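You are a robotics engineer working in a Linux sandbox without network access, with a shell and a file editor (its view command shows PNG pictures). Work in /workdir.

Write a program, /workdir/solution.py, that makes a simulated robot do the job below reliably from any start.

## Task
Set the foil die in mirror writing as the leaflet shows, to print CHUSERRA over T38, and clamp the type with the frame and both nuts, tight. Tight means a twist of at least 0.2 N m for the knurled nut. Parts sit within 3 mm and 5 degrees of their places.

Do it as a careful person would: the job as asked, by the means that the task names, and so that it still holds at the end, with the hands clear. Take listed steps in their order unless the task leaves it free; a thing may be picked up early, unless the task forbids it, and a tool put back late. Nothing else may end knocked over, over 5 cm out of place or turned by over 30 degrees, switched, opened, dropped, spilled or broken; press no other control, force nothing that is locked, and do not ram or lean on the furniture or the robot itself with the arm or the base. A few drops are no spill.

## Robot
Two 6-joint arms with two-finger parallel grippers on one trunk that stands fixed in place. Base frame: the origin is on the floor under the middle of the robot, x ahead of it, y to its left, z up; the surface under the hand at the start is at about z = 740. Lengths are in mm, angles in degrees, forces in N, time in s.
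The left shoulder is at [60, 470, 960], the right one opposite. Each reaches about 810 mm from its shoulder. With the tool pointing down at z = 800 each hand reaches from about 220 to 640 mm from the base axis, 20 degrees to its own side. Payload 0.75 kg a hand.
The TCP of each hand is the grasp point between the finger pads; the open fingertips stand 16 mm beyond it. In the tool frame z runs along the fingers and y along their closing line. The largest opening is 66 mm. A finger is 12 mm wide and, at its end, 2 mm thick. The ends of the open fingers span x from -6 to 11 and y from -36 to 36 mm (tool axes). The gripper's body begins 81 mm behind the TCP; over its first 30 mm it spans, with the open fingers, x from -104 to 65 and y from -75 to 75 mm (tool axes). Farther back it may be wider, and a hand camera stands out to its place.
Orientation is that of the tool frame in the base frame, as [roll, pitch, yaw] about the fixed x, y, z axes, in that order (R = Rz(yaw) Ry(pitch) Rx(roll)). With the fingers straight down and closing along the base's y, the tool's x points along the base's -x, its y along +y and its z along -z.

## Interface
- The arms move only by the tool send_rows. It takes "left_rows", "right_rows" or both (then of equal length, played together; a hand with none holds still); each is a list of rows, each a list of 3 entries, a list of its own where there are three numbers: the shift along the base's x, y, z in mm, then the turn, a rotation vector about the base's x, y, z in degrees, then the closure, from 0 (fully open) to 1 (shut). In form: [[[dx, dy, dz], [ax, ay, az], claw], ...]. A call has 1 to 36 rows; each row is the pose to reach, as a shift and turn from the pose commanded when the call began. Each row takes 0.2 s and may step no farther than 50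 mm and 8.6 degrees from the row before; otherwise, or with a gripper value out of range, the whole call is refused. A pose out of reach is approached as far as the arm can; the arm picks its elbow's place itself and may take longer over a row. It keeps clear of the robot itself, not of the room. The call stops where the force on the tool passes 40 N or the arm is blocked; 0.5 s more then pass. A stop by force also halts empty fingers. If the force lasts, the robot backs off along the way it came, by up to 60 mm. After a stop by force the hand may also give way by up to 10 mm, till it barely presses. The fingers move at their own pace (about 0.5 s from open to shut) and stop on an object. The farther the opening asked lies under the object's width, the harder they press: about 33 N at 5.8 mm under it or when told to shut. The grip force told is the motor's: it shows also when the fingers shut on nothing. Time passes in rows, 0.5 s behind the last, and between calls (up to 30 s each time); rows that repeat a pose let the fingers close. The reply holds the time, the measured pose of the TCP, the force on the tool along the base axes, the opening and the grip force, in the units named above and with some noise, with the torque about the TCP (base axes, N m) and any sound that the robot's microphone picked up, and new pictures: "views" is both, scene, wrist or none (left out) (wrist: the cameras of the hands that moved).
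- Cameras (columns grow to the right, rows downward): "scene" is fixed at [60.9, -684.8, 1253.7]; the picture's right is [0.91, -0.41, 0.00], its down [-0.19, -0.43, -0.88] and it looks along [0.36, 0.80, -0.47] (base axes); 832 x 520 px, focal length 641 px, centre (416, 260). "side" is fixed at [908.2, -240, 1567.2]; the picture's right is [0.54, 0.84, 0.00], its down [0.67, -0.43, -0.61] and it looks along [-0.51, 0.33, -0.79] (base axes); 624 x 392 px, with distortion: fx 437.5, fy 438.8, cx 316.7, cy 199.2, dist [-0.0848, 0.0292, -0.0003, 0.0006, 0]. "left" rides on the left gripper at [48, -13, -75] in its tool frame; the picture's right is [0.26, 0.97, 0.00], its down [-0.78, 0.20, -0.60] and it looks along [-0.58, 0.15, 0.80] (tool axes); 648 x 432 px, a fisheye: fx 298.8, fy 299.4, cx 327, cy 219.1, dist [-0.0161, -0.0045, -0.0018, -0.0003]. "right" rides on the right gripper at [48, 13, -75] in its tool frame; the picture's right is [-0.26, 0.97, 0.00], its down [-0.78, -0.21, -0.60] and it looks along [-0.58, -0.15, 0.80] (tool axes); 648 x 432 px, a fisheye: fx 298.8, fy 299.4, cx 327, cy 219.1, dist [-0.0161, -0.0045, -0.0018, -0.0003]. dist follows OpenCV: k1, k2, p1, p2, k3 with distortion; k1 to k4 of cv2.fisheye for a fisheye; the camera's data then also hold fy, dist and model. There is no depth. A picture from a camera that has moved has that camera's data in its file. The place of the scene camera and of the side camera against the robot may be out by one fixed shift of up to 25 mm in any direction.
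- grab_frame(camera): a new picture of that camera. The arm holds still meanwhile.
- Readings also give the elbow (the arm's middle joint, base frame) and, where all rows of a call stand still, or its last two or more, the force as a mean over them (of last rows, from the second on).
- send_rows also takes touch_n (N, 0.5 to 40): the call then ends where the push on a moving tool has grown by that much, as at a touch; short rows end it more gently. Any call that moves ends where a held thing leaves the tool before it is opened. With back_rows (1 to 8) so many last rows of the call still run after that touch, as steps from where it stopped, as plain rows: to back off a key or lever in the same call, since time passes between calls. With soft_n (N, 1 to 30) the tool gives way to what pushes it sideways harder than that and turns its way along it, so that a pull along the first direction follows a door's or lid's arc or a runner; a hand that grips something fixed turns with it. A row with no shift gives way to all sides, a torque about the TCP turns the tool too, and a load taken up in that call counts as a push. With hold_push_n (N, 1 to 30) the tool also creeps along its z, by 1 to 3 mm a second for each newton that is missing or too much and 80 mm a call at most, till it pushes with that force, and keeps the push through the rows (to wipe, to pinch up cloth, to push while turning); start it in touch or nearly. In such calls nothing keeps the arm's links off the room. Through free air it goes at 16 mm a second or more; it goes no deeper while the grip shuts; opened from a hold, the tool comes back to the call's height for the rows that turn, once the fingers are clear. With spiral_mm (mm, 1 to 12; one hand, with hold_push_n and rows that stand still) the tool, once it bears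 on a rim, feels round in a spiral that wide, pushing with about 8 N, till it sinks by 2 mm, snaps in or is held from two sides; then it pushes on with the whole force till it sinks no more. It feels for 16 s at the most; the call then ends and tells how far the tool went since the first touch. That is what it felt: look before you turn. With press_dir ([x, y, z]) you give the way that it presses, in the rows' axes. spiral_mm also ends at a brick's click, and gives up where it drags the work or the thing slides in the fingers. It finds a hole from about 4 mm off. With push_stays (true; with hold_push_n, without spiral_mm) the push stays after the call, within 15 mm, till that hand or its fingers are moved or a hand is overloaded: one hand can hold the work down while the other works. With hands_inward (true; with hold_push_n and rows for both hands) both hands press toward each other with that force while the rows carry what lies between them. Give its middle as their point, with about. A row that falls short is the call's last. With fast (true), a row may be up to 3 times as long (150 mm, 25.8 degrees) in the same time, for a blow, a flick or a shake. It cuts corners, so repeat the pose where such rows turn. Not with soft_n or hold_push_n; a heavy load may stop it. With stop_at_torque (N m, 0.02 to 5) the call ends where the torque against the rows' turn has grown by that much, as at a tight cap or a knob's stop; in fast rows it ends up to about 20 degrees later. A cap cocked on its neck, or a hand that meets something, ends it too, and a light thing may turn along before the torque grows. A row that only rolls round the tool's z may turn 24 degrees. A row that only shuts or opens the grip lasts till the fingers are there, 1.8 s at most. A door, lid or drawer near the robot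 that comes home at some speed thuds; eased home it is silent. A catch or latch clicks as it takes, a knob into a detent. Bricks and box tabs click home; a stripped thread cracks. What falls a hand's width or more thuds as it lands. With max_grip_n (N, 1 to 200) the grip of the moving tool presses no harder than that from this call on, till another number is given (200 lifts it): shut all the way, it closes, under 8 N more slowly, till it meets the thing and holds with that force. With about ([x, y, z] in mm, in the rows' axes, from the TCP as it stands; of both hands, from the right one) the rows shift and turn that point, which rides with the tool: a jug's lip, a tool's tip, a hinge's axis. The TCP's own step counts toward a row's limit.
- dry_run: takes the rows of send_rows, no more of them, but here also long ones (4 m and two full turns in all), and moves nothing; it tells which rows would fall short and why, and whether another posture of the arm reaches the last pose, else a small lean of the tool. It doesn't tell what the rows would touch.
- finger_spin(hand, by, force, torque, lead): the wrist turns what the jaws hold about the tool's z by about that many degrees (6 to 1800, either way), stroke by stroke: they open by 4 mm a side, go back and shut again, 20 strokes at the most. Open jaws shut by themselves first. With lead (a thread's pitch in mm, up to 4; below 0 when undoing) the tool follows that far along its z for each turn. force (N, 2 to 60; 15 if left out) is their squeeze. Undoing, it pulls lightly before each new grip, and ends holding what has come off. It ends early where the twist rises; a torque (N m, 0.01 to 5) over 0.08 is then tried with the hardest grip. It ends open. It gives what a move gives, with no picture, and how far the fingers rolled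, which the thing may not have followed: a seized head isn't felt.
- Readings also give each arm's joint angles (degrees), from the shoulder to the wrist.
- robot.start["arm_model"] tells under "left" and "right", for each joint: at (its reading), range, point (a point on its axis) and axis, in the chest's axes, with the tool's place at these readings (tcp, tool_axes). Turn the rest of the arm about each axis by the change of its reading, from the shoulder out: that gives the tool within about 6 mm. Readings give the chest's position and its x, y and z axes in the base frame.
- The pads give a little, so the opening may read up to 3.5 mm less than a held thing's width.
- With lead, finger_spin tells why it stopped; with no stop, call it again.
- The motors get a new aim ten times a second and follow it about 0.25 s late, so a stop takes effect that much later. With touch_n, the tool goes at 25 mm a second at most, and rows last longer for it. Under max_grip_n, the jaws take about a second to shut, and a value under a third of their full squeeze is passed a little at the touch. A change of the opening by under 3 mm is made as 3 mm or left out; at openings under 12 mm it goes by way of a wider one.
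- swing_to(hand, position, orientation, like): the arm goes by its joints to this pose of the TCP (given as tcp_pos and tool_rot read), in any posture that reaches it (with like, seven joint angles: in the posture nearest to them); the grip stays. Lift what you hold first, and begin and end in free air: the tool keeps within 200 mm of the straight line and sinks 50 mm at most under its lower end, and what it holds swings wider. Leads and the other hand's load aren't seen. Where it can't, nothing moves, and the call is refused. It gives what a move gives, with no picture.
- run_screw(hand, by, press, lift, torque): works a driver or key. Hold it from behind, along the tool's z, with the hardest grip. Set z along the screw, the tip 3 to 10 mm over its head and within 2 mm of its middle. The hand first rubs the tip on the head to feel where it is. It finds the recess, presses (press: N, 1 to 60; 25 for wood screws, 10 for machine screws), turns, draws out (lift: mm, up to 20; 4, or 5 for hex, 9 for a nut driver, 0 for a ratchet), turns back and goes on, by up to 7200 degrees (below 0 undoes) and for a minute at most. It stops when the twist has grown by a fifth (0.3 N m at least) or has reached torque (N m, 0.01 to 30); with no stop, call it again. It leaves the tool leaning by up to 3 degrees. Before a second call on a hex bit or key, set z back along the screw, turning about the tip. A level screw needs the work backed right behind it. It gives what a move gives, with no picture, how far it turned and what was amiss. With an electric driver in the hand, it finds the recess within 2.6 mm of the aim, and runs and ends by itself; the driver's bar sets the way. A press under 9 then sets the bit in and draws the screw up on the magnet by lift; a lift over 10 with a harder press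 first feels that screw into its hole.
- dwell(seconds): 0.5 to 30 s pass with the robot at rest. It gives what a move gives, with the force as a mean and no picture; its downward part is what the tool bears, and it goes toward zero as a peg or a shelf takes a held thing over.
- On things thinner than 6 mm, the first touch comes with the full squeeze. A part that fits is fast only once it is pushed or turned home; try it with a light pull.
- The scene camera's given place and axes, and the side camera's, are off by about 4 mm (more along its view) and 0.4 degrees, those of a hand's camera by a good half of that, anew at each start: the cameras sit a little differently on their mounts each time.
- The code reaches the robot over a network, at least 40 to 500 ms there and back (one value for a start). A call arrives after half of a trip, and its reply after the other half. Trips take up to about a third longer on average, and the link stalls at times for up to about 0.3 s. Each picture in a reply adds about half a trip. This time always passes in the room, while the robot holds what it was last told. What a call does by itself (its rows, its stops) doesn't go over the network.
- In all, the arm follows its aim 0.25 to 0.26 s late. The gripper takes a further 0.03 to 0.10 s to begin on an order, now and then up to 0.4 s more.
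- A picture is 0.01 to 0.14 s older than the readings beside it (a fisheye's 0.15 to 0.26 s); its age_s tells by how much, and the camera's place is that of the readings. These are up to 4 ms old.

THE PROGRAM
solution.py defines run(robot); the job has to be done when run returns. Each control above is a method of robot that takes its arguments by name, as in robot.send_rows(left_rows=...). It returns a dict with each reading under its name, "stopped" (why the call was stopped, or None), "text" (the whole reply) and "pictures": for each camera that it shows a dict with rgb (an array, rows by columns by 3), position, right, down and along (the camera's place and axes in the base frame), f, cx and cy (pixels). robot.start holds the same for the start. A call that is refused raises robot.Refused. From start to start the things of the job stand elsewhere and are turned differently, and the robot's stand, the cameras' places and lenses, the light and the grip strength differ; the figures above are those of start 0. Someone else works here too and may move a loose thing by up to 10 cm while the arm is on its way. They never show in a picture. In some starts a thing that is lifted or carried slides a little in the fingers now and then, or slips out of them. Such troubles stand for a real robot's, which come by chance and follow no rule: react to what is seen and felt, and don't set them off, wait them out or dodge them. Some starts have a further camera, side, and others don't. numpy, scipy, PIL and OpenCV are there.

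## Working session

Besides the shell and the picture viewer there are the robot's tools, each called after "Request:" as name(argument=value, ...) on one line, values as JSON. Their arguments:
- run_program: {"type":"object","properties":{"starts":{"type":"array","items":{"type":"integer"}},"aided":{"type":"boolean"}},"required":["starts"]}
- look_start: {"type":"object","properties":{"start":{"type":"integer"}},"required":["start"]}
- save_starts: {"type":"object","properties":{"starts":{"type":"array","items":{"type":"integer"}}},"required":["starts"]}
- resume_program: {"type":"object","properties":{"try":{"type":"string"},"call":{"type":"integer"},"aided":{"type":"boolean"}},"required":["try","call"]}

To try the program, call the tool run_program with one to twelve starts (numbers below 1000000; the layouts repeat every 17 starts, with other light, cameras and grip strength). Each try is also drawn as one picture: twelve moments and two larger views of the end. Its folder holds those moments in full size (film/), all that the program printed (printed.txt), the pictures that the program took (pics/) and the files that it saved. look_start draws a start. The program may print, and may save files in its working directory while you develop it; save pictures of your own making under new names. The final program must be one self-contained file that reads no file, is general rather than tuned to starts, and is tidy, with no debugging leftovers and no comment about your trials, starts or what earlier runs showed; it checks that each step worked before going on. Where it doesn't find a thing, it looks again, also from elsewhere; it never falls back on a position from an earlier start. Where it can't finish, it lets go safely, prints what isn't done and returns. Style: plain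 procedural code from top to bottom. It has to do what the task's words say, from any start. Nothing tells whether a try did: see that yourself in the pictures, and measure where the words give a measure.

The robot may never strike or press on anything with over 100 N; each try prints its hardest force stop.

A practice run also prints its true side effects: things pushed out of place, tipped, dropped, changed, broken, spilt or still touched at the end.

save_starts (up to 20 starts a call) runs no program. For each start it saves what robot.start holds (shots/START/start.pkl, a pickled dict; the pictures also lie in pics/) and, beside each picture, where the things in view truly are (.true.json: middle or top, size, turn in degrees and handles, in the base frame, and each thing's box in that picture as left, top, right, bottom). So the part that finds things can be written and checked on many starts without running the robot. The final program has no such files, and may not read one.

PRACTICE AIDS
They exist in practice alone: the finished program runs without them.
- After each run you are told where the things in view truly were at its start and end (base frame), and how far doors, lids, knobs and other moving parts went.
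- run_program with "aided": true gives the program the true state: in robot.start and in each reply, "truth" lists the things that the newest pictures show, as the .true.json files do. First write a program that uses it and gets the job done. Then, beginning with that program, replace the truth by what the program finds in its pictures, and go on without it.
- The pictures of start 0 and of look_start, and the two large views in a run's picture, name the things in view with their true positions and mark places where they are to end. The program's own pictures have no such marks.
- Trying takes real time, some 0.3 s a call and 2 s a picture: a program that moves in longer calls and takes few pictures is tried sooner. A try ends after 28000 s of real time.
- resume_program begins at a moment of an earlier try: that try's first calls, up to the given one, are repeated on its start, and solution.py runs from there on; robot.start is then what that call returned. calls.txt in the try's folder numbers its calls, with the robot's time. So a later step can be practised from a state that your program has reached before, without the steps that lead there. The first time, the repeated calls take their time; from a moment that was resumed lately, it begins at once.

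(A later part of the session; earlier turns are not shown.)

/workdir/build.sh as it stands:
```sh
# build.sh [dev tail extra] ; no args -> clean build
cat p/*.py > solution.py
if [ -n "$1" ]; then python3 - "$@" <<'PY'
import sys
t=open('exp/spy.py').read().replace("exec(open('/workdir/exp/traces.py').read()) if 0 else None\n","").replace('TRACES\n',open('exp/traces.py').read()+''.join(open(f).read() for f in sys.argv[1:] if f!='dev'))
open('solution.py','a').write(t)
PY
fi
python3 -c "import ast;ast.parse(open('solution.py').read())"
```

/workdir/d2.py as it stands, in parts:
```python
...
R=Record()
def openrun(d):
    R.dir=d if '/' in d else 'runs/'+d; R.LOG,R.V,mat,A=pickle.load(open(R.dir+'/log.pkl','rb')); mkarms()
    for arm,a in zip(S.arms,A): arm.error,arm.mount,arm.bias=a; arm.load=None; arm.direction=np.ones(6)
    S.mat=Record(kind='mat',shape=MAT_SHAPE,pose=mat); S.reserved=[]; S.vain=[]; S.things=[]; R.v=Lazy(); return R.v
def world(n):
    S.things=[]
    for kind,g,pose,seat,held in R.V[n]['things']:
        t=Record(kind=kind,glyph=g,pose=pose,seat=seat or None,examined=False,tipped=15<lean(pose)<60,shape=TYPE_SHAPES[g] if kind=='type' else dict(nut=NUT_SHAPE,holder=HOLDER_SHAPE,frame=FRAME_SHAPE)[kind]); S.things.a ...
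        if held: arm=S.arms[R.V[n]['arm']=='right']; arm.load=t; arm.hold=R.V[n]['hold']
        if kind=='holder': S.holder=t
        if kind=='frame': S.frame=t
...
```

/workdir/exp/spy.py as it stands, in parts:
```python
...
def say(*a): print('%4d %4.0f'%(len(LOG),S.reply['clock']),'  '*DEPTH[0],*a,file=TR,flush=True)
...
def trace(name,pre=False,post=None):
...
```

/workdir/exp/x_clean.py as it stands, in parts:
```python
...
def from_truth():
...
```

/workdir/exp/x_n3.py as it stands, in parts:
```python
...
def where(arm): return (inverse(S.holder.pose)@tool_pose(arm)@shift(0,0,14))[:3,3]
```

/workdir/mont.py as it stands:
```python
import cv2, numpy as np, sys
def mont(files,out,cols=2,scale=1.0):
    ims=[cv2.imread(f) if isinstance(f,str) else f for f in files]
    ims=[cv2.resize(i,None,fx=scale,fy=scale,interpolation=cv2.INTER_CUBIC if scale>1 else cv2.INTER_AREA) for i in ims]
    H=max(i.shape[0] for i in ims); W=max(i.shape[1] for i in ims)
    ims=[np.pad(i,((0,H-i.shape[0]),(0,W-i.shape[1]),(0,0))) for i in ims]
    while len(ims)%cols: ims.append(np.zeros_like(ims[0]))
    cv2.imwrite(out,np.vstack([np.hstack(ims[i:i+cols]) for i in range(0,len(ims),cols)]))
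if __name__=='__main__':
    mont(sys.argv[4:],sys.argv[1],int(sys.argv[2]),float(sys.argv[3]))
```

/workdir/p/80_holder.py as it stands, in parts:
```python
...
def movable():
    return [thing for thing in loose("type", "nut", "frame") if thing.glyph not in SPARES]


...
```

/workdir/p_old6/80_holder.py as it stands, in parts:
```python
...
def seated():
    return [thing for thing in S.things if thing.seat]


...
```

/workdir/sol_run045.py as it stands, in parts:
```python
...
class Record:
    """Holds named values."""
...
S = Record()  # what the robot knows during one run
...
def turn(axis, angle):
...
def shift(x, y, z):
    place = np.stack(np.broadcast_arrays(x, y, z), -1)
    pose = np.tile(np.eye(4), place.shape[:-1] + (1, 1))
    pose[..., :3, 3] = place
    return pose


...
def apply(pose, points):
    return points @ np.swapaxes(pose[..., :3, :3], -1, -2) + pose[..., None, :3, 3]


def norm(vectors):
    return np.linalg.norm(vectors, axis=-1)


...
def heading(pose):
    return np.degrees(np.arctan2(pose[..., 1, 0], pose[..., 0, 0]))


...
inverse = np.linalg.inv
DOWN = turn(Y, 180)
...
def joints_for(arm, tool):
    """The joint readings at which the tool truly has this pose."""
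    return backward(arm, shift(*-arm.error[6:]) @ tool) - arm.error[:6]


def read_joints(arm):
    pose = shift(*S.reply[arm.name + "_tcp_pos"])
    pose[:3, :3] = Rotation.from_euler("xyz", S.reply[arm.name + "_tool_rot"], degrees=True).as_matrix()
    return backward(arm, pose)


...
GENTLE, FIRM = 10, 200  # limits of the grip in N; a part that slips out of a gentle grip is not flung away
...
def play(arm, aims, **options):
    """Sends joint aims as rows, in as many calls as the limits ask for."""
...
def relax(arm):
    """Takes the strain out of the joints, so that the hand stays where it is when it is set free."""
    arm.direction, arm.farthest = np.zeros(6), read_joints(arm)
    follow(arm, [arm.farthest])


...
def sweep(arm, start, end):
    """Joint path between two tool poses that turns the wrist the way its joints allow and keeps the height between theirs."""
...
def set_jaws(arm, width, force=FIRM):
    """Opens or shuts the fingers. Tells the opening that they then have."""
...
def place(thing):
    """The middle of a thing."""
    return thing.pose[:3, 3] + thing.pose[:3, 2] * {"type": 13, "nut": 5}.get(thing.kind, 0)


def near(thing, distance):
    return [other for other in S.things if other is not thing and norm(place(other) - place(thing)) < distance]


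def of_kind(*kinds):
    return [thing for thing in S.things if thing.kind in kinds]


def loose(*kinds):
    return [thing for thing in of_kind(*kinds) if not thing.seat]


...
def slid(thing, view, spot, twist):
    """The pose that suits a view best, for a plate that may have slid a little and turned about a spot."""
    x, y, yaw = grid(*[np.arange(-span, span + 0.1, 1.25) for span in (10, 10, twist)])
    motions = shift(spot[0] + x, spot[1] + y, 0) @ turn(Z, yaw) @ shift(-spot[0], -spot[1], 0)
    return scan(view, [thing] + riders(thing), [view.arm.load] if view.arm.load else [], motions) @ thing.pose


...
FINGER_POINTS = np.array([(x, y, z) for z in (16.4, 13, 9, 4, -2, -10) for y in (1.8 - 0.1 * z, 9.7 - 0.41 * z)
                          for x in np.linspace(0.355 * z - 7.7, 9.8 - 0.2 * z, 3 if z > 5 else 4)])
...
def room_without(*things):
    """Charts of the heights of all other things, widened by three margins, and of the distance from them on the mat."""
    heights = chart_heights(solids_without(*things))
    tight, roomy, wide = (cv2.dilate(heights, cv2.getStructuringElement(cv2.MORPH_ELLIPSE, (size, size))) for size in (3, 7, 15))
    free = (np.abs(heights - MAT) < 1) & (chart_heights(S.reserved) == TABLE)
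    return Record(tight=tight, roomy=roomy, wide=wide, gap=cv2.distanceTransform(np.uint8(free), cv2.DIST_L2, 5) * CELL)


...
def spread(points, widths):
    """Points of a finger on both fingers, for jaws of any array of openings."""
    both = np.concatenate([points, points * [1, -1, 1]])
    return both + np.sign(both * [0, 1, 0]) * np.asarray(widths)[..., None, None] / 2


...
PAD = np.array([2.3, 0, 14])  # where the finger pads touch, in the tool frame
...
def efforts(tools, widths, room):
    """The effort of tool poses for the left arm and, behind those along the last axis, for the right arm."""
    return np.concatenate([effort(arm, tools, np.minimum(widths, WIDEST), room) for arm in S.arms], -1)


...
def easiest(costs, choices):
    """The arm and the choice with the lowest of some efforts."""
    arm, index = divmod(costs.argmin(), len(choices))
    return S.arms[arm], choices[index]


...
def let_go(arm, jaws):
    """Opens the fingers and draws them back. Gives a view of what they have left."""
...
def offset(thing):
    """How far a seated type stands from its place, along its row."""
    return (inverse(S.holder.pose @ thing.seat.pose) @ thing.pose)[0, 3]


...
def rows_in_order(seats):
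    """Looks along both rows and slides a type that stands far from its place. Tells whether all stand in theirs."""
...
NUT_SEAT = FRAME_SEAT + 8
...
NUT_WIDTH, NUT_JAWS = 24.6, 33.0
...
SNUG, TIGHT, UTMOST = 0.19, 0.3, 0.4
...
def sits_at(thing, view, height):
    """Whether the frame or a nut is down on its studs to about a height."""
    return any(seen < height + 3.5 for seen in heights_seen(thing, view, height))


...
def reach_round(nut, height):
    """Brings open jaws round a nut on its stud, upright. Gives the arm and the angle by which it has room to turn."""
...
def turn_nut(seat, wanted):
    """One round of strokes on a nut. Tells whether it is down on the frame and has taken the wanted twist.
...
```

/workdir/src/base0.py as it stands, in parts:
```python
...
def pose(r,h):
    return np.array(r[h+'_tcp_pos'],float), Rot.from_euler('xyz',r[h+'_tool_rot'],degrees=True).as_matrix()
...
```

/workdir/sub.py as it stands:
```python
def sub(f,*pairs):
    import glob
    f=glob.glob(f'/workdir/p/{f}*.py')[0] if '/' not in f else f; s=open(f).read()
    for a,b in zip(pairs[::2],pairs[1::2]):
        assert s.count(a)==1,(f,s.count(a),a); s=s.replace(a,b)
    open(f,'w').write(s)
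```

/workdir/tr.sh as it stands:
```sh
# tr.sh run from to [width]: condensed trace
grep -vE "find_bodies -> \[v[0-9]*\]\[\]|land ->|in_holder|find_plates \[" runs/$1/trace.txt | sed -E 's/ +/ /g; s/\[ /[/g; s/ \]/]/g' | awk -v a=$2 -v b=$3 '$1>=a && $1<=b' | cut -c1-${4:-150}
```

View /workdir/v/a.png

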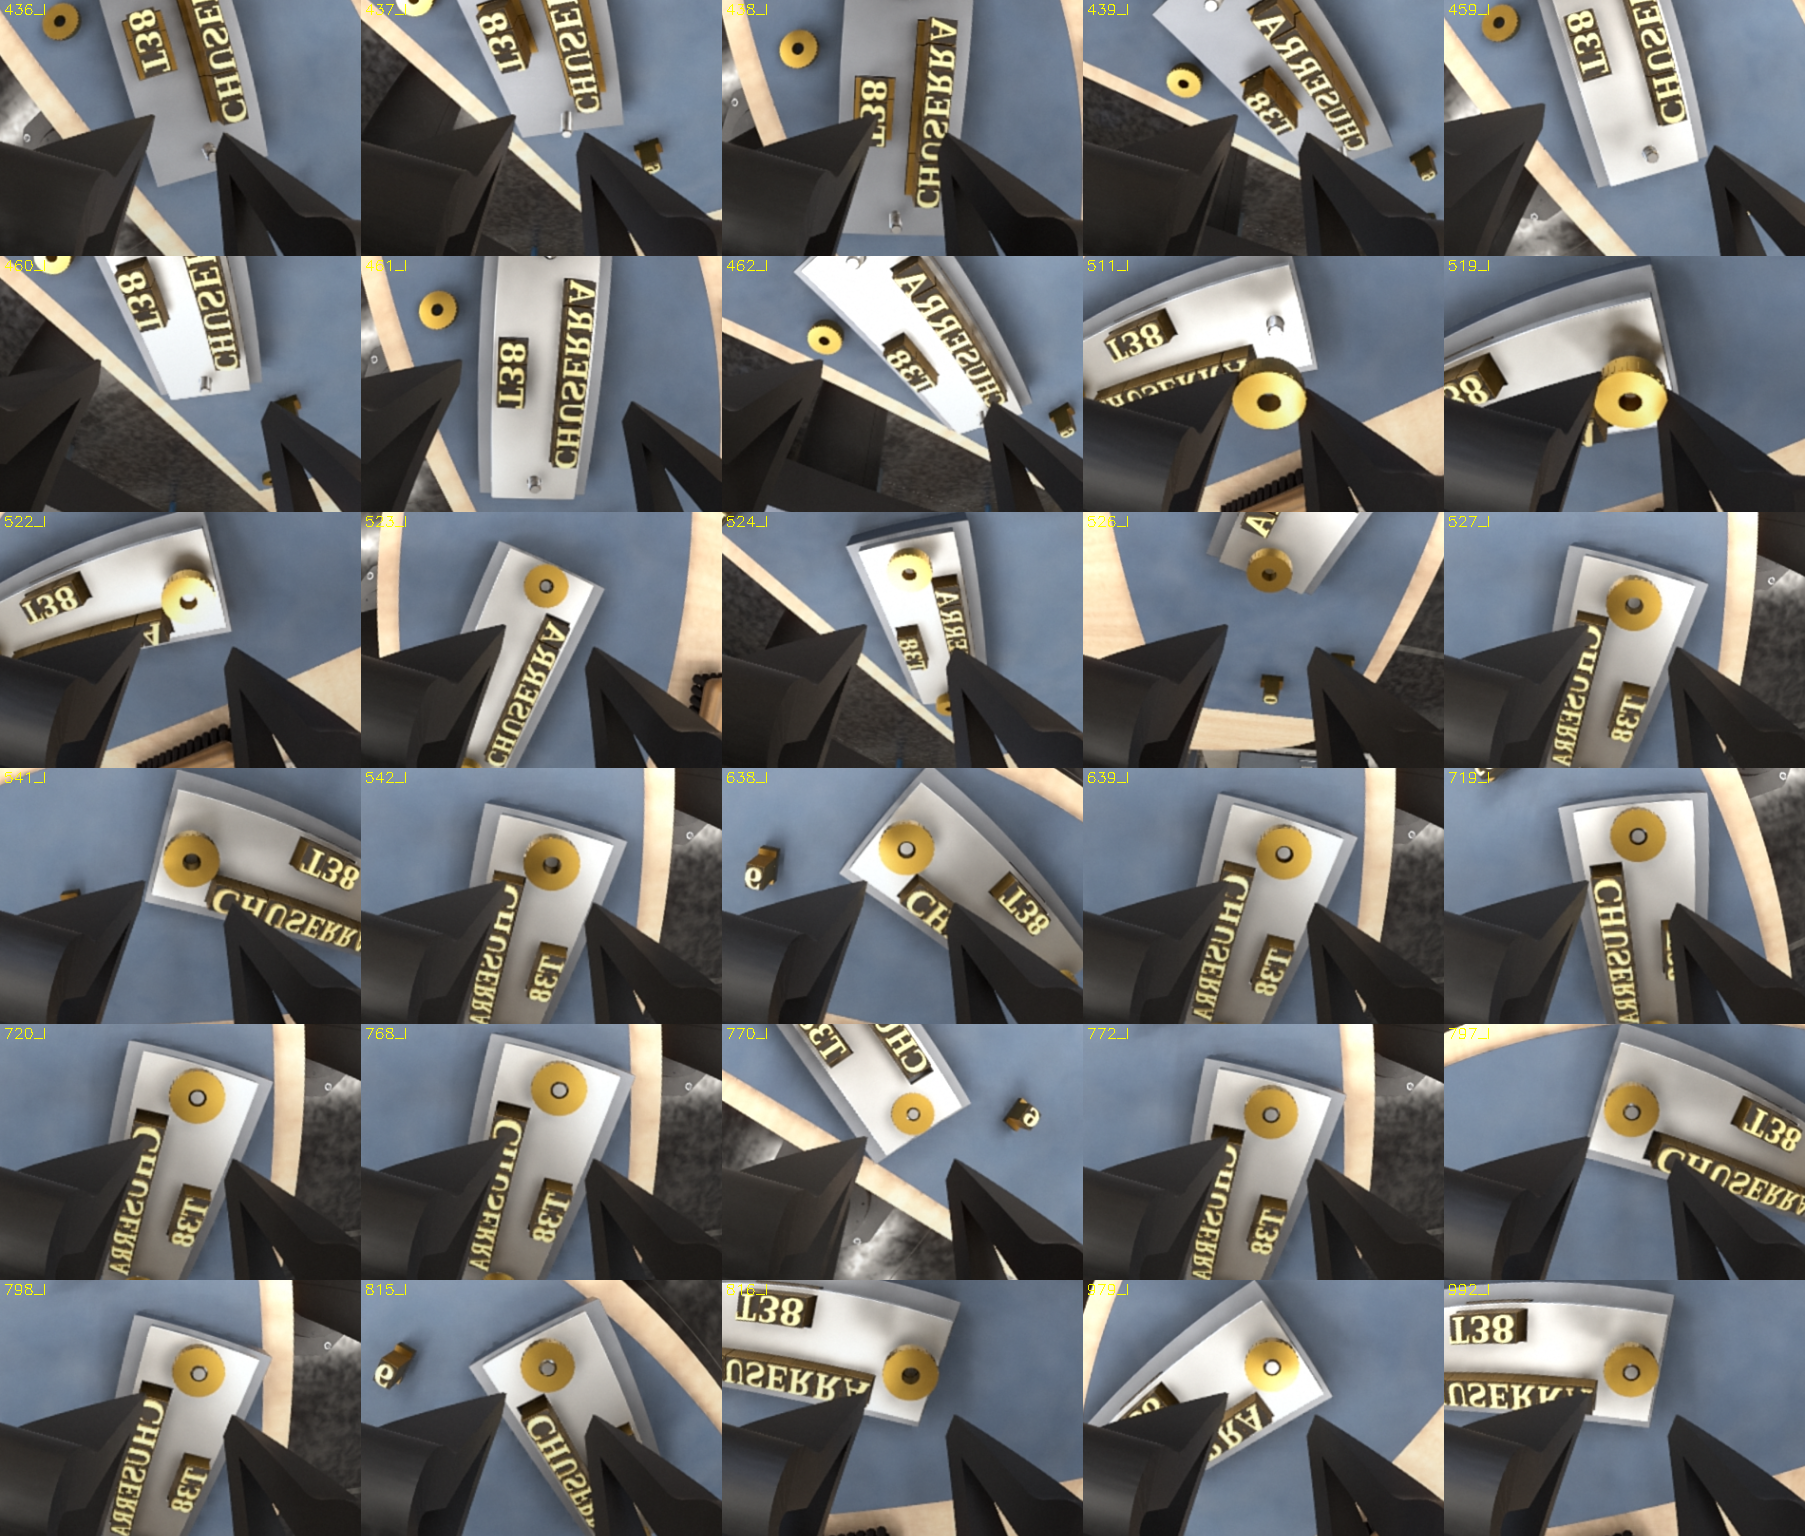

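```bash
cd /workdir && cat > tsec.py <<'EOF'
from d2 import *
for run in sys.argv[1:]:
    V=openrun(run); world(len(R.V)-1)
    S.holder.target=None
    for nut in of_kind('nut'):
        x=round(float((inverse(S.holder.pose)@nut.pose)[0,3])/75)*75
        span=90; yaw=np.arange(0,360,7.5); yaws=yaw-np.linspace(0,span,5)[:,None]
        tools=shift(x,0,NUT_SEAT+7)@turn(Z,yaws)@DOWN@shift(-0.5,0,-PAD[2])
        cost=efforts(S.holder.pose@tools,NUT_JAWS,room_without(nut)).mean(0)
        def gap(i):
            fine=shift(x,0,NUT_SEAT+7)@turn(Z,yaw[i]-np.array([0,span]))@DOWN@shift(-0.5,0,-PAD[2])
            P=apply(fine,spread(FINGER_POINTS,NUT_JAWS)); 
            d=np.hypot(np.maximum(np.abs(P[...,0])-58.6,0),np.maximum(np.abs(P[...,1]-18)-8,0)); d=np.where(P[...,2]<42,d,99)
            return d.min(1)
        b=cost.argmin()%48
        print(run,x,'chosen',S.arms[cost.argmin()//48].name,yaw[b],gap(b),'|',' '.join(f"{yaw[i%48]:.0f}:{c:.2f}{gap(i%48).round(1)}" for i,c in enumerate(cost) if np.isfinite(c) and i//48==cost.argmin()//48))
EOF
python3 tsec.py 035_start63 035_start64 035_start65 035_start66 035_start67 035_start73 | cut -c1-330
```

```text
035_start63 75 chosen left 195.0 [5.74 9.67] | 0:0.46[8.9 2.5] 8:0.38[6.  4.8] 15:0.42[3.3 7.3] 172:0.54[13.7  2.1] 180:0.29[11.4  5. ] 188:0.24[8.5 7.3] 195:0.20[5.7 9.7] 202:0.37[ 3.2 12. ]
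035_start63 -75 chosen right 67.5 [12.03  3.16] | 60:0.45[14.4  0.8] 68:0.15[12.   3.2] 75:0.17[9.7 5.7] 82:0.18[7.3 8.5] 90:0.20[ 5.  11.4] 98:0.42[ 2.1 13.7] 262:0.41[4.8 6. ] 270:0.55[2.5 8.9]
035_start64 75 chosen right 187.5 [8.5  7.31] | 172:0.31[13.7  2.1] 180:0.00[11.4  5. ] 188:0.00[8.5 7.3] 195:0.00[5.7 9.7] 202:0.00[ 3.2 12. ] 210:0.31[ 0.8 14.4]
035_start64 -75 chosen left 90.0 [ 5.  11.4] | 60:0.31[14.4  0.8] 68:0.01[12.   3.2] 75:0.00[9.7 5.7] 82:0.00[7.3 8.5] 90:0.00[ 5.  11.4] 98:0.30[ 2.1 13.7]
035_start65 75 chosen right 187.5 [8.5  7.31] | 172:0.30[13.7  2.1] 180:0.00[11.4  5. ] 188:0.00[8.5 7.3] 195:0.00[5.7 9.7] 202:0.20[ 3.2 12. ] 210:0.31[ 0.8 14.4]
035_start65 -75 chosen left 90.0 [ 5.  11.4] | 60:0.31[14.4  0.8] 68:0.21[12.   3.2] 75:0.00[9.7 5.7] 82:0.00[7.3 8.5] 90:0.00[ 5.  11.4] 98:0.30[ 2.1 13.7]
035_start66 75 chosen right 195.0 [5.74 9.67] | 172:0.31[13.7  2.1] 180:0.00[11.4  5. ] 188:0.00[8.5 7.3] 195:0.00[5.7 9.7] 202:0.00[ 3.2 12. ] 210:0.30[ 0.8 14.4]
035_start66 -75 chosen left 90.0 [ 5.  11.4] | 60:0.31[14.4  0.8] 68:0.21[12.   3.2] 75:0.00[9.7 5.7] 82:0.00[7.3 8.5] 90:0.00[ 5.  11.4] 98:0.30[ 2.1 13.7]
035_start67 75 chosen right 180.0 [11.4   4.99] | 172:0.30[13.7  2.1] 180:0.00[11.4  5. ] 188:0.00[8.5 7.3] 195:0.01[5.7 9.7] 202:0.01[ 3.2 12. ] 210:0.32[ 0.8 14.4]
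035_start67 -75 chosen right 262.5 [4.84 6.03] | 68:0.53[12.   3.2] 75:0.27[9.7 5.7] 82:0.21[7.3 8.5] 90:0.17[ 5.  11.4] 98:0.43[ 2.1 13.7] 255:0.27[7.3 3.3] 262:0.09[4.8 6. ] 270:0.32[2.5 8.9]
035_start73 -75 chosen left 90.0 [ 5.  11.4] | 60:0.33[14.4  0.8] 68:0.02[12.   3.2] 75:0.01[9.7 5.7] 82:0.01[7.3 8.5] 90:0.00[ 5.  11.4] 98:0.30[ 2.1 13.7]
035_start73 75 chosen left 180.0 [11.4   4.99] | 0:0.65[8.9 2.5] 8:0.41[6.  4.8] 15:0.59[3.3 7.3] 22:0.66[0.9 9.7] 172:0.58[13.7  2.1] 180:0.41[11.4  5. ] 188:0.44[8.5 7.3] 195:0.48[5.7 9.7] 202:0.53[ 3.2 12. ] 210:0.89[ 0.8 14.4]
```

```bash
cd /workdir && cp -r p p_old13 && python3 - <<'EOF'
from sub import sub
sub('84','''    """Brings open jaws round a nut on its stud, upright. Gives the arm and the angle by which it has room to turn."""
    for span in (90, 45):
''','''    """Brings open jaws round a nut on its stud, upright. Gives the arm and the angle by which it has room to turn.

    The end of the long row is close by; it should lie midway between the sectors that the two fingers sweep.
    """
    row_end = 90 + 52.5 * np.sign(nut.seat.pose[0, 3])
    for span in (90, 45):
''','''        cost = efforts(S.holder.pose @ tools, NUT_JAWS, room_without(nut)).mean(0)
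''','''        aside = np.tile(np.radians(yaws.mean(0) - row_end), 2)
        cost = efforts(S.holder.pose @ tools, NUT_JAWS, room_without(nut)).mean(0) + 4 * np.abs(np.sin(aside)) - np.cos(aside) / 5
''','''                            ways=nut @ turn(Z, np.arange(0, 360, 30))[:, None]))
''','''                            ways=nut @ turn(Z, np.arange(0, 360, 30))[:, None], snug=False))
''','''    return twist > wanted and sits_at(nut, view, NUT_SEAT)
''','''    return twist > wanted and sits_at(nut, view, NUT_SEAT)


def slacken(nut):
    """Undoes a snug nut by half a turn, so that the type under the frame can be slid."""
    arm, span = reach_round(nut, NUT_SEAT + 5)
    relax(arm)
    rest, nut.seat.snug = arm.aim, False
    for angle, jaws in [(span, 0), (0, NUT_JAWS)] * (180 // span):
        play(arm, [rest - [0, 0, 0, 0, 0, angle * arm.side]] * 2)
        set_jaws(arm, jaws)
    let_go(arm, NUT_JAWS)
''')
sub('82','''    If it only leans, its seat is marked as crooked. Otherwise, or the third time that it leans, it counts as loose again.
''','''    If it only leans, its seat is marked as crooked. Otherwise, or the third time that it leans, it counts as loose again,
    unless the nuts keep it in.
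''','''    thing.seat, seat.crooked = None, 0
    if len(sights) > 1:
''','''    seat.crooked = 0
    if seated("nut"):
        return True
    thing.seat = None
    if len(sights) > 1:
''','''    arm, grip = easiest(cost, grips)
    set_jaws(arm, 26)
''','''    for nut in seated("nut"):
        if nut.seat.snug:
            slacken(nut)
    arm, grip = easiest(cost, grips)
    set_jaws(arm, 26)
''','''    types = [thing for thing in of_kind("type") if thing.seat]
''','''    types = seated("type")
''')
sub('55','''def part_in(seat):''','''def seated(kind):
    return [thing for thing in of_kind(kind) if thing.seat]


def part_in(seat):''')
sub('90','''    seated = [] if S.frame.seat or thing is S.frame else [other for other in of_kind("type") if other.seat]
    neighbours = [other for other in near(thing, 200) if other in movable() + seated]
''','''    removable = movable() + ([] if S.frame.seat or thing is S.frame else seated("type"))
    neighbours = [other for other in near(thing, 200) if other in removable]
''','''def persist(what''','''def clamp_rows(types, nuts):
    """One step towards having both nuts snug. The rows are checked again after that, as the fingers pass close by them."""
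    S.lined_up = S.lined_up or rows_in_order(types)
    slack = [seat for seat in nuts if not seat.snug]
    if S.lined_up and slack:
        slack[0].snug = turn_nut(slack[0], SNUG)
        S.lined_up = not all(seat.snug for seat in nuts)
    return S.lined_up and not slack


def persist(what''','''    for twist in (SNUG, TIGHT, TIGHT):
        for seat in nuts:
            persist("tightening " + seat.name, turn_nut, seat, twist)
''','''    for seat in types:
        seat.tolerance = max(seat.tolerance, 2.3)
    persist("running the nuts down", clamp_rows, types, nuts)
    for seat in nuts * 2:
        persist("tightening " + seat.name, turn_nut, seat, TIGHT)
''')
EOF
grep -n "seated" p/*.py | cut -c1-150
sed -e 's/^for run in/import dev\nfor run in/' tsec.py > /dev/null
cat > tsec2.py <<'EOF'
from d2 import *
import dev
class Stop(Exception): pass
def sj(*a): pass
def ov(arm,tool): print('   ',arm.name,'yaw %.1f'%heading(inverse(S.holder.pose)@tool@inverse(DOWN)),'q5 %.0f'%joints_for(arm,tool)[5],end=''); raise Stop
globals().update(set_jaws=sj,overlook=ov); dev.set_jaws=sj; dev.overlook=ov
for run in sys.argv[1:]:
    V=openrun(run); world(len(R.V)-1); print(run,end='')
    for nut in of_kind('nut'):
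        x=round(float((inverse(S.holder.pose)@nut.pose)[0,3])/75)*75; nut.seat=Record(pose=shift(x,0,36)); print('  |',x,end='')
        try: reach_round(nut,NUT_SEAT+7)
        except Stop: pass
    print()
EOF
python3 tsec2.py $(ls runs | grep ^035)
```

```text
p/55_find.py:24:def seated(kind):
p/82_seat.py:76:    """How far a seated type stands from its place, along its row."""
p/82_seat.py:81:    """For each view that shows a seated type's face: how far from its place it seems to be, and the slope of the line of sight."""
p/82_seat.py:106:    if seated("nut"):
p/82_seat.py:118:    """Grips a seated type again, which rights it, and slides it to its place."""
p/82_seat.py:123:    for nut in seated("nut"):
p/82_seat.py:139:    types = seated("type")
p/90_job.py:5:    removable = movable() + ([] if S.frame.seat or thing is S.frame else seated("type"))
035_start63  | 75    left yaw -172.5 q5 -51  | -75    right yaw 82.5 q5 -111
035_start64  | 75    right yaw -172.5 q5 -46  | -75    left yaw 82.5 q5 38
035_start65  | 75    right yaw -172.5 q5 -44  | -75    left yaw 82.5 q5 40
035_start66  | 75    right yaw -172.5 q5 -38  | -75    left yaw 82.5 q5 39
035_start67  | 75    right yaw -172.5 q5 -60  | -75    right yaw 82.5 q5 58
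035_start68  | -75    right yaw 82.5 q5 -102  | 75    left yaw -172.5 q5 -61
035_start69  | 75    right yaw -172.5 q5 -73  | -75    left yaw 82.5 q5 61
035_start70  | 75    left yaw -172.5 q5 -49  | -75    right yaw 82.5 q5 -115
035_start71  | -75    left yaw 82.5 q5 144  | 75    left yaw 7.5 q5 55
035_start72  | -75    right yaw 82.5 q5 -118  | 75    left yaw -172.5 q5 -37
035_start73  | -75    left yaw 82.5 q5 19  | 75    left yaw -172.5 q5 138
035_start74  | -75    left yaw 82.5 q5 55  | 75    right yaw -172.5 q5 -70
```

```bash
cd /workdir && cat > exp/x_go.py <<'EOF'
trace('slacken',True)
def do_job():
    types,frame,nuts=from_truth()
    for b in of_kind('nut'):
        for s in nuts:
            if norm((S.holder.pose@s.pose-b.pose)[:2,3])<4: b.seat=s; b.pose=S.holder.pose@s.pose; s.snug=True
    for b in loose('type'):
        for s in types:
            if s.glyph==b.glyph and norm((S.holder.pose@s.pose-b.pose)[:3,3])<5.5: b.seat=s
    for seat in types:
        seat.tolerance = max(seat.tolerance, 2.3)
    persist("running the nuts down", clamp_rows, types, nuts)
    for seat in nuts * 2:
        persist("tightening " + seat.name, turn_nut, seat, TIGHT)
EOF
bash build.sh dev exp/x_clean.py exp/x_go.py; sed -n '910,918p' runs/045_start124/calls.txt
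```

```text
910 2309.1 s send_rows
911 2310.0 s send_rows
912 2311.4 s send_rows
913 2312.5 s send_rows
914 2316.3 s send_rows
915 2323.3 s send_rows
916 2327.6 s send_rows
917 2330.1 s send_rows
918 2331.3 s send_rows
```

Request:
resume_program(try="045_start124", call=973, aided=true)

```text
start 124: the program ran to its end; ended at 2958 s after 204 calls; force stops 1, the hardest at 40 N; side effects: none; picture: runs/046_start124/film.png
truly, at the start (base frame, mm): type holder middle [437.0, 80.0, 768.0], turned -90.0 degrees; letter c type middle [511.0, 99.0, 762.0], turned 134.0 degrees; letter h type middle [379.0, 235.0, 762.0], turned -136.0 degrees; letter u type middle [351.0, 17.0, 762.0], turned -154.0 degrees; letter s type middle [338.0, 354.0, 762.0], turned 120.0 degrees; letter e type middle [527.0, 168.0, 762.0], turned 100.0 degrees; letter r type middle [301.0, 61.0, 747.0], turned -180.0 degrees; letter r type middle [332.0, -59.0, 762.0], turned 166.0 degrees; letter a type middle [313.0, -207.0, 754.0], turned -166.0 degrees; letter t type middle [470.0, -42.0, 762.0], turned 9.0 degrees; figure three type middle [382.0, 316.0, 762.0], turned -157.0 degrees; figure eight type middle [547.0, 39.0, 762.0], turned 9.0 degrees; clamp frame middle [546.0, 269.0, 752.0], turned -147.0 degrees; knurled nut middle [357.0, 148.0, 753.0], turned -38.0 degrees; knurled nut middle [359.0, -198.0, 753.0], turned -164.0 degrees; figure six type middle [422.0, -65.0, 762.0], turned -90.0 degrees
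truly, at the end (base frame, mm): type holder middle [396.0, 79.0, 768.0], turned -115.0 degrees; letter c type middle [393.0, 27.0, 775.0], turned -115.0 degrees; letter h type middle [399.0, 41.0, 775.0], turned -115.0 degrees; letter u type middle [405.0, 54.0, 775.0], turned -115.0 degrees; letter s type middle [411.0, 67.0, 775.0], turned -115.0 degrees; letter e type middle [416.0, 78.0, 775.0], turned -115.0 degrees; letter r type middle [428.0, 104.0, 775.0], turned -115.0 degrees; letter r type middle [422.0, 91.0, 775.0], turned -115.0 degrees; letter a type middle [434.0, 117.0, 775.0], turned -115.0 degrees; letter t type middle [375.0, 74.0, 775.0], turned -115.0 degrees; figure three type middle [380.0, 86.0, 775.0], turned -115.0 degrees; figure eight type middle [385.0, 97.0, 775.0], turned -115.0 degrees; clamp frame middle [397.0, 78.0, 773.0], turned -115.0 degrees; knurled nut middle [365.0, 11.0, 781.0], turned 77.0 degrees; knurled nut middle [428.0, 147.0, 782.0], turned -45.0 degrees; letter o type middle [422.0, 319.0, 762.0], turned -90.0 degrees
```

```bash
cd /workdir && bash tr.sh 046_start124 33 9999 170 | grep -v "see_holder" | cut -c1-150 | head -90
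```

```text
 35 2524 things [<holder [397. 78. 768.] yaw -115.0 lean 0 |holder d[0. 0. 0.] yaw -115 tilt 0> <C [393. 27. 775.] yaw -115.0 lean 0 |C d[0. 0. 0.] ya
 35 2524 ===== running the nuts down
 39 2540 check_type -> C True -2.8 [-2.7 0.2]/[-2 -2] [-2.8 0.5]/[-8 0] 
 39 2540 check_type -> H True -2.3 [-2.3 0.]/[-1 -2] [-2.2 0.2]/[-7 0] 
 39 2540 check_type -> U True -2.0 [-2. 0.2]/[-6 0] [-2. 0.3]/[0 -2] 
 39 2540 check_type -> S True -1.6 [-1.8 0.3]/[-5 0] [-1.5 0.2]/[1 -2] 
 39 2540 check_type -> E True -1.5 [-1.2 0.2]/[-4 0] [-1.8 0.2]/[-7 3] 
 39 2540 check_type -> R True -0.7 [-1. 0.3]/[-5 3] [-0.5 0.]/[1 -2] 
 39 2540 check_type -> R True -1.1 [-0.8 0.3]/[-3 0] [-1.5 0.2]/[-6 3] 
 39 2540 check_type -> A True -0.3 [-0.5 -0.2]/[-4 3] [0. -0.2]/[2 -2] 
 39 2540 check_type -> T True 0.5 [0.5 0.1]/[-6 3] [0.5 0.2]/[0 0] 
 39 2540 check_type -> 3 True 1.0 [1. 0.1]/[-5 3] [1. 0.2]/[1 0] 
 39 2540 check_type -> 8 True 1.8 [1.8 0.3]/[-4 3] [1.8 0.]/[-1 0] 
 39 2540 adjust_type <C [391.9 25.8 774.3] yaw -115.1 lean 0 |C d[-1.1 -1.2 -0.7] yaw -115 tilt 0>
 39 2540 slacken <nut [364.5 9.6 788.3] yaw -115.1 lean 0 |nut d[-0.5 -0.4 7.3] yaw 87 tilt 0>
 48 2570 STOPPED stopped in row 9 (left hand): the held thing left the tool; the commanded pose is now the measured one
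 48 2573 slacken raises Mishap('stopped in row 9 (left hand): the held thing left the tool; the commanded pose is now the measured one')
 48 2573 adjust_type raises Mishap('stopped in row 9 (left hand): the held thing left the tool; the commanded pose is now the measured one')
 48 2573 recover
 53 2581 find_again <holder [395.8 77.7 767.3] yaw -115.1 lean 0 |holder d[-1.2 -0.3 -0.7] yaw -115 tilt 0>
 58 2602 locate <holder [395.8 77.7 767.3] yaw -115.1 lean 0 |holder d[-1.2 -0.3 -0.7] yaw -115 tilt 0> [v33 v34 v35]
 58 2602 find_plate -> True <holder [395.4 77.8 768.] yaw -114.9 lean 0 |holder d[-1.6 -0.2 -0.] yaw -115 tilt 0> (2s)
 63 2622 check_type -> C True -2.8 [-2.7 0.2]/[-2 -2] [-2.8 0.5]/[-8 0] 
 63 2622 check_type -> H True -2.2 [-2.2 0.]/[-1 -2] [-2.2 0.2]/[-7 1] 
 63 2622 check_type -> U True -2.0 [-2. 0.2]/[-6 1] [-2. 0.2]/[0 -2] 
 63 2622 check_type -> S True -1.5 [-1.5 0.3]/[-5 1] [-1.5 0.3]/[1 -2] 
 63 2622 check_type -> E True -1.4 [-1.3 0.3]/[-4 1] [-1.5 0.2]/[-7 2] 
 63 2622 check_type -> R True -0.5 [-0.7 0.2]/[-5 2] [-0.2 -0.]/[1 -2] 
 63 2622 check_type -> R True -1.0 [-0.8 0.2]/[-3 1] [-1.2 0.2]/[-6 2] 
 63 2622 check_type -> A True -0.1 [-0.5 -0.2]/[-4 2] [0.2 -0.3]/[2 -2] 
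 63 2622 check_type -> T True 0.5 [0.5 0.3]/[1 0] [0.5 0.1]/[-6 3] 
 63 2622 check_type -> 3 True 1.1 [1.3 0.2]/[-5 3] [1. 0.1]/[1 0] 
 63 2622 check_type -> 8 True 1.7 [1.7 0.2]/[-4 3] [1.8 0.]/[-1 0] 
 63 2622 adjust_type <C [392.5 26.3 774.4] yaw -114.9 lean 0 |C d[-0.5 -0.7 -0.6] yaw -115 tilt 0>
 63 2622 slacken <nut [428.2 146.1 788.5] yaw -114.9 lean 0 |nut d[-0.8 0.1 6.5] yaw -51 tilt 0>
 98 2723 check_type -> C True -2.7 [-2.7 0.3]/[-3 -1] [-2.5 0.3]/[-1 -1] [-2.7 0.3]/[6 -4] (8s)
 102 2739 check_type -> C True -2.6 [-2.5 0.2]/[-2 -2] [-2.8 0.5]/[-8 0] 
 102 2739 check_type -> H True -2.0 [-2. 0.5]/[-7 0] [-2. 0.2]/[-1 -2] 
 102 2739 check_type -> U True -1.9 [-2. 0.3]/[-6 0] [-1.8 0.3]/[0 -2] 
 102 2739 check_type -> S True -1.6 [-1.8 0.5]/[-5 0] [-1.5 0.2]/[1 -2] 
 102 2739 check_type -> E True -1.6 [-1.5 0.5]/[-4 0] [-1.8 0.2]/[-7 3] 
 102 2739 check_type -> R True -0.5 [-1. 0.5]/[-5 3] [0. 0.2]/[1 -2] 
 102 2739 check_type -> R True -1.1 [-1. 0.8]/[-3 0] [-1.3 0.5]/[-6 3] 
 102 2739 check_type -> A True 0.0 [-0.5 0.2]/[-4 3] [0.5 0.]/[2 -2] 
 102 2739 check_type -> T True 0.5 [0.3 0.4]/[-6 3] [0.7 0.2]/[0 0] 
 102 2739 check_type -> 3 True 1.1 [1. 0.2]/[-5 3] [1.2 0.2]/[1 0] 
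 102 2739 check_type -> 8 True 1.9 [1.5 0.2]/[-4 3] [2.2 -0.2]/[-1 0] 
 110 2766 stroke -> 0.26 q5 113/90 w 23.2 f 33.7 at [72.9 0.3 34.2] (3s)
 113 2773 height_on_studs -> nut 29.1 likely 29.0 s0.94 v51 <nut [364. 9.9 782.2] yaw -114.5 lean 0 |nut d[-1. -0.1 1.2] yaw 78 tilt 0> 
 113 2773 turn_nut -> the first nut 0.19 True (25s)
 122 2791 stroke -> 0.14 q5 -76/90 w 22.9 f 33.1 at [-74.7 0.7 36.] (12s)
 127 2798 stroke -> 0.26 q5 -13/90 w 22.9 f 33.3 at [-75.2 0.1 36.1] (5s)
 130 2804 height_on_studs -> nut 29.2 likely 29.0 s0.73 v53 <nut [426.8 145.8 781.7] yaw -115.0 lean 0 |nut d[-1.2 -1.2 -0.3] yaw 10 tilt 0> 
 130 2804 turn_nut -> the second nut 0.19 True (39s)
 134 2817 check_type -> C True -2.6 [-2.5 0.3]/[-2 -2] [-2.8 0.2]/[-9 0] 
 134 2817 check_type -> H True -2.1 [-2.2 0.2]/[-7 0] [-2. 0.3]/[-1 -2] 
 134 2817 check_type -> U True -1.9 [-2. 0.2]/[-6 0] [-1.8 0.]/[0 -2] 
 134 2817 check_type -> S True -1.6 [-1.7 0.2]/[-5 0] [-1.5 -0.]/[1 -2] 
 134 2817 check_type -> E True -1.2 [-1.2 -0.2]/[-4 0] [-1.5 -0.2]/[-7 2] [-1.2 -0.3]/[-1 -2] 
 134 2817 check_type -> R True -0.6 [-0.8 0.]/[-5 2] [-0.5 -0.]/[1 -2] 
 134 2817 check_type -> R True -0.9 [-1. 0.]/[-3 0] [-1.2 -0.]/[-6 2] [-0.8 -0.]/[0 -2] 
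 134 2817 check_type -> A True -0.1 [-0.2 -0.3]/[-4 2] [0. -0.2]/[2 -2] 
 134 2817 check_type -> T True 0.4 [0.3 0.2]/[-6 3] [0.5 0.2]/[1 0] 
 134 2817 check_type -> 3 True 1.0 [1. 0.3]/[-5 3] [1. 0.]/[1 0] 
 134 2817 check_type -> 8 True 1.6 [1.5 0.]/[-4 3] [1.8 -0.]/[-1 0] 
 134 2817 ===== tightening the first nut
 146 2849 stroke -> 0.44 q5 111/90 w 23.2 f 33.4 at [76.4 0.1 34.7] (15s)
 149 2855 height_on_studs -> nut 29.3 likely 29.0 s0.93 v59 <nut [364.2 10. 782.5] yaw -114.9 lean 0 |nut d[-0.8 -1. 1.5] yaw 77 tilt 0> 
 149 2855 turn_nut -> the first nut 0.3 True (37s)
 149 2855 ===== tightening the second nut
 173 2887 stroke -> 0.42 q5 -62/90 w 22.9 f 33.1 at [-74.5 0.1 33.2] (50s)
 176 2894 height_on_studs -> nut 29.8 likely 29.0 s0.97 v61 <nut [427. 146.1 782.6] yaw -115.0 lean 0 |nut d[-1. -0.9 0.6] yaw -38 tilt 0> 
 176 2894 turn_nut -> the second nut 0.3 True (66s)
 176 2894 ===== tightening the first nut
 190 2925 stroke -> 0.43 q5 111/90 w 23.2 f 32.9 at [75.1 0.2 35.8] (16s)
 193 2931 height_on_studs -> nut 29.2 likely 29.0 s0.96 v63 <nut [363.9 10.1 781.9] yaw -114.9 lean 0 |nut d[-1.1 -0.9 0.9] yaw 77 tilt 0> 
 193 2931 turn_nut -> the first nut 0.3 True (38s)
 193 2931 ===== tightening the second nut
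 200 2948 stroke -> 0.42 q5 6/90 w 24.8 f 32.8 at [-74.9 0.5 33.9] (5s)
 203 2954 height_on_studs -> nut 30.0 likely 29.0 s0.85 v65 <nut [427.3 146. 782.2] yaw -114.9 lean 0 |nut d[-0.7 -1. 0.2] yaw -45 tilt 0> 
 203 2954 turn_nut -> the second nut 0.3 True (21s)
 203 2954 DONE
```

```bash
cd /workdir && python3 - <<'EOF'
from sub import sub
sub('84','''    rest, nut.seat.snug = arm.aim, False
''','''    rest = arm.aim
''','''        set_jaws(arm, jaws)
    let_go(arm, NUT_JAWS)
''','''        set_jaws(arm, jaws)
    nut.seat.snug = False
    let_go(arm, NUT_JAWS)
''')
sub('90','''turn_nut, seat, TIGHT)
''','''turn_nut, seat, TIGHT)
    for thing in seated("type"):
        if abs(offset(thing)) > 3:
            print(f"Not done: {thing.seat.name} stands more than 3 mm from its place.")
''')
EOF
cat >> exp/x_go.py <<'EOF'
_sj=set_jaws
def set_jaws(arm,w,force=FIRM):
    r=_sj(arm,w,force); say('jaws',w,r,'q5 %.0f'%read_joints(arm)[5],[ (t['centre'],t['yaw']) for t in TRUTH['now'] if 'nut' in t['name']]); return r
trace('pull',post=lambda r,a,s,t:f'{r} wanted {s}')
EOF
bash build.sh dev exp/x_clean.py exp/x_go.py
```

```text
(no output)
```

Request:
resume_program(try="045_start124", call=973, aided=true)

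```text
start 124: the program ran to its end; ended at 3071 s after 260 calls; force stops 0; side effects: none; picture: runs/047_start124/film.png
truly, at the start (base frame, mm): type holder middle [437.0, 80.0, 768.0], turned -90.0 degrees; letter c type middle [511.0, 99.0, 762.0], turned 134.0 degrees; letter h type middle [379.0, 235.0, 762.0], turned -136.0 degrees; letter u type middle [351.0, 17.0, 762.0], turned -154.0 degrees; letter s type middle [338.0, 354.0, 762.0], turned 120.0 degrees; letter e type middle [527.0, 168.0, 762.0], turned 100.0 degrees; letter r type middle [301.0, 61.0, 747.0], turned -180.0 degrees; letter r type middle [332.0, -59.0, 762.0], turned 166.0 degrees; letter a type middle [313.0, -207.0, 754.0], turned -166.0 degrees; letter t type middle [470.0, -42.0, 762.0], turned 9.0 degrees; figure three type middle [382.0, 316.0, 762.0], turned -157.0 degrees; figure eight type middle [547.0, 39.0, 762.0], turned 9.0 degrees; clamp frame middle [546.0, 269.0, 752.0], turned -147.0 degrees; knurled nut middle [357.0, 148.0, 753.0], turned -38.0 degrees; knurled nut middle [359.0, -198.0, 753.0], turned -164.0 degrees; figure six type middle [422.0, -65.0, 762.0], turned -90.0 degrees
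truly, at the end (base frame, mm): type holder middle [395.0, 79.0, 768.0], turned -117.0 degrees; letter c type middle [389.0, 27.0, 775.0], turned -117.0 degrees; letter h type middle [396.0, 40.0, 775.0], turned -117.0 degrees; letter u type middle [403.0, 54.0, 775.0], turned -117.0 degrees; letter s type middle [409.0, 67.0, 775.0], turned -117.0 degrees; letter e type middle [415.0, 78.0, 775.0], turned -117.0 degrees; letter r type middle [427.0, 103.0, 775.0], turned -117.0 degrees; letter r type middle [421.0, 91.0, 775.0], turned -117.0 degrees; letter a type middle [434.0, 117.0, 775.0], turned -117.0 degrees; letter t type middle [373.0, 76.0, 775.0], turned -117.0 degrees; figure three type middle [379.0, 87.0, 775.0], turned -117.0 degrees; figure eight type middle [385.0, 98.0, 775.0], turned -117.0 degrees; clamp frame middle [395.0, 78.0, 773.0], turned -117.0 degrees; knurled nut middle [361.0, 12.0, 782.0], turned 107.0 degrees; knurled nut middle [429.0, 146.0, 782.0], turned -89.0 degrees; letter o type middle [422.0, 319.0, 762.0], turned -90.0 degrees
```

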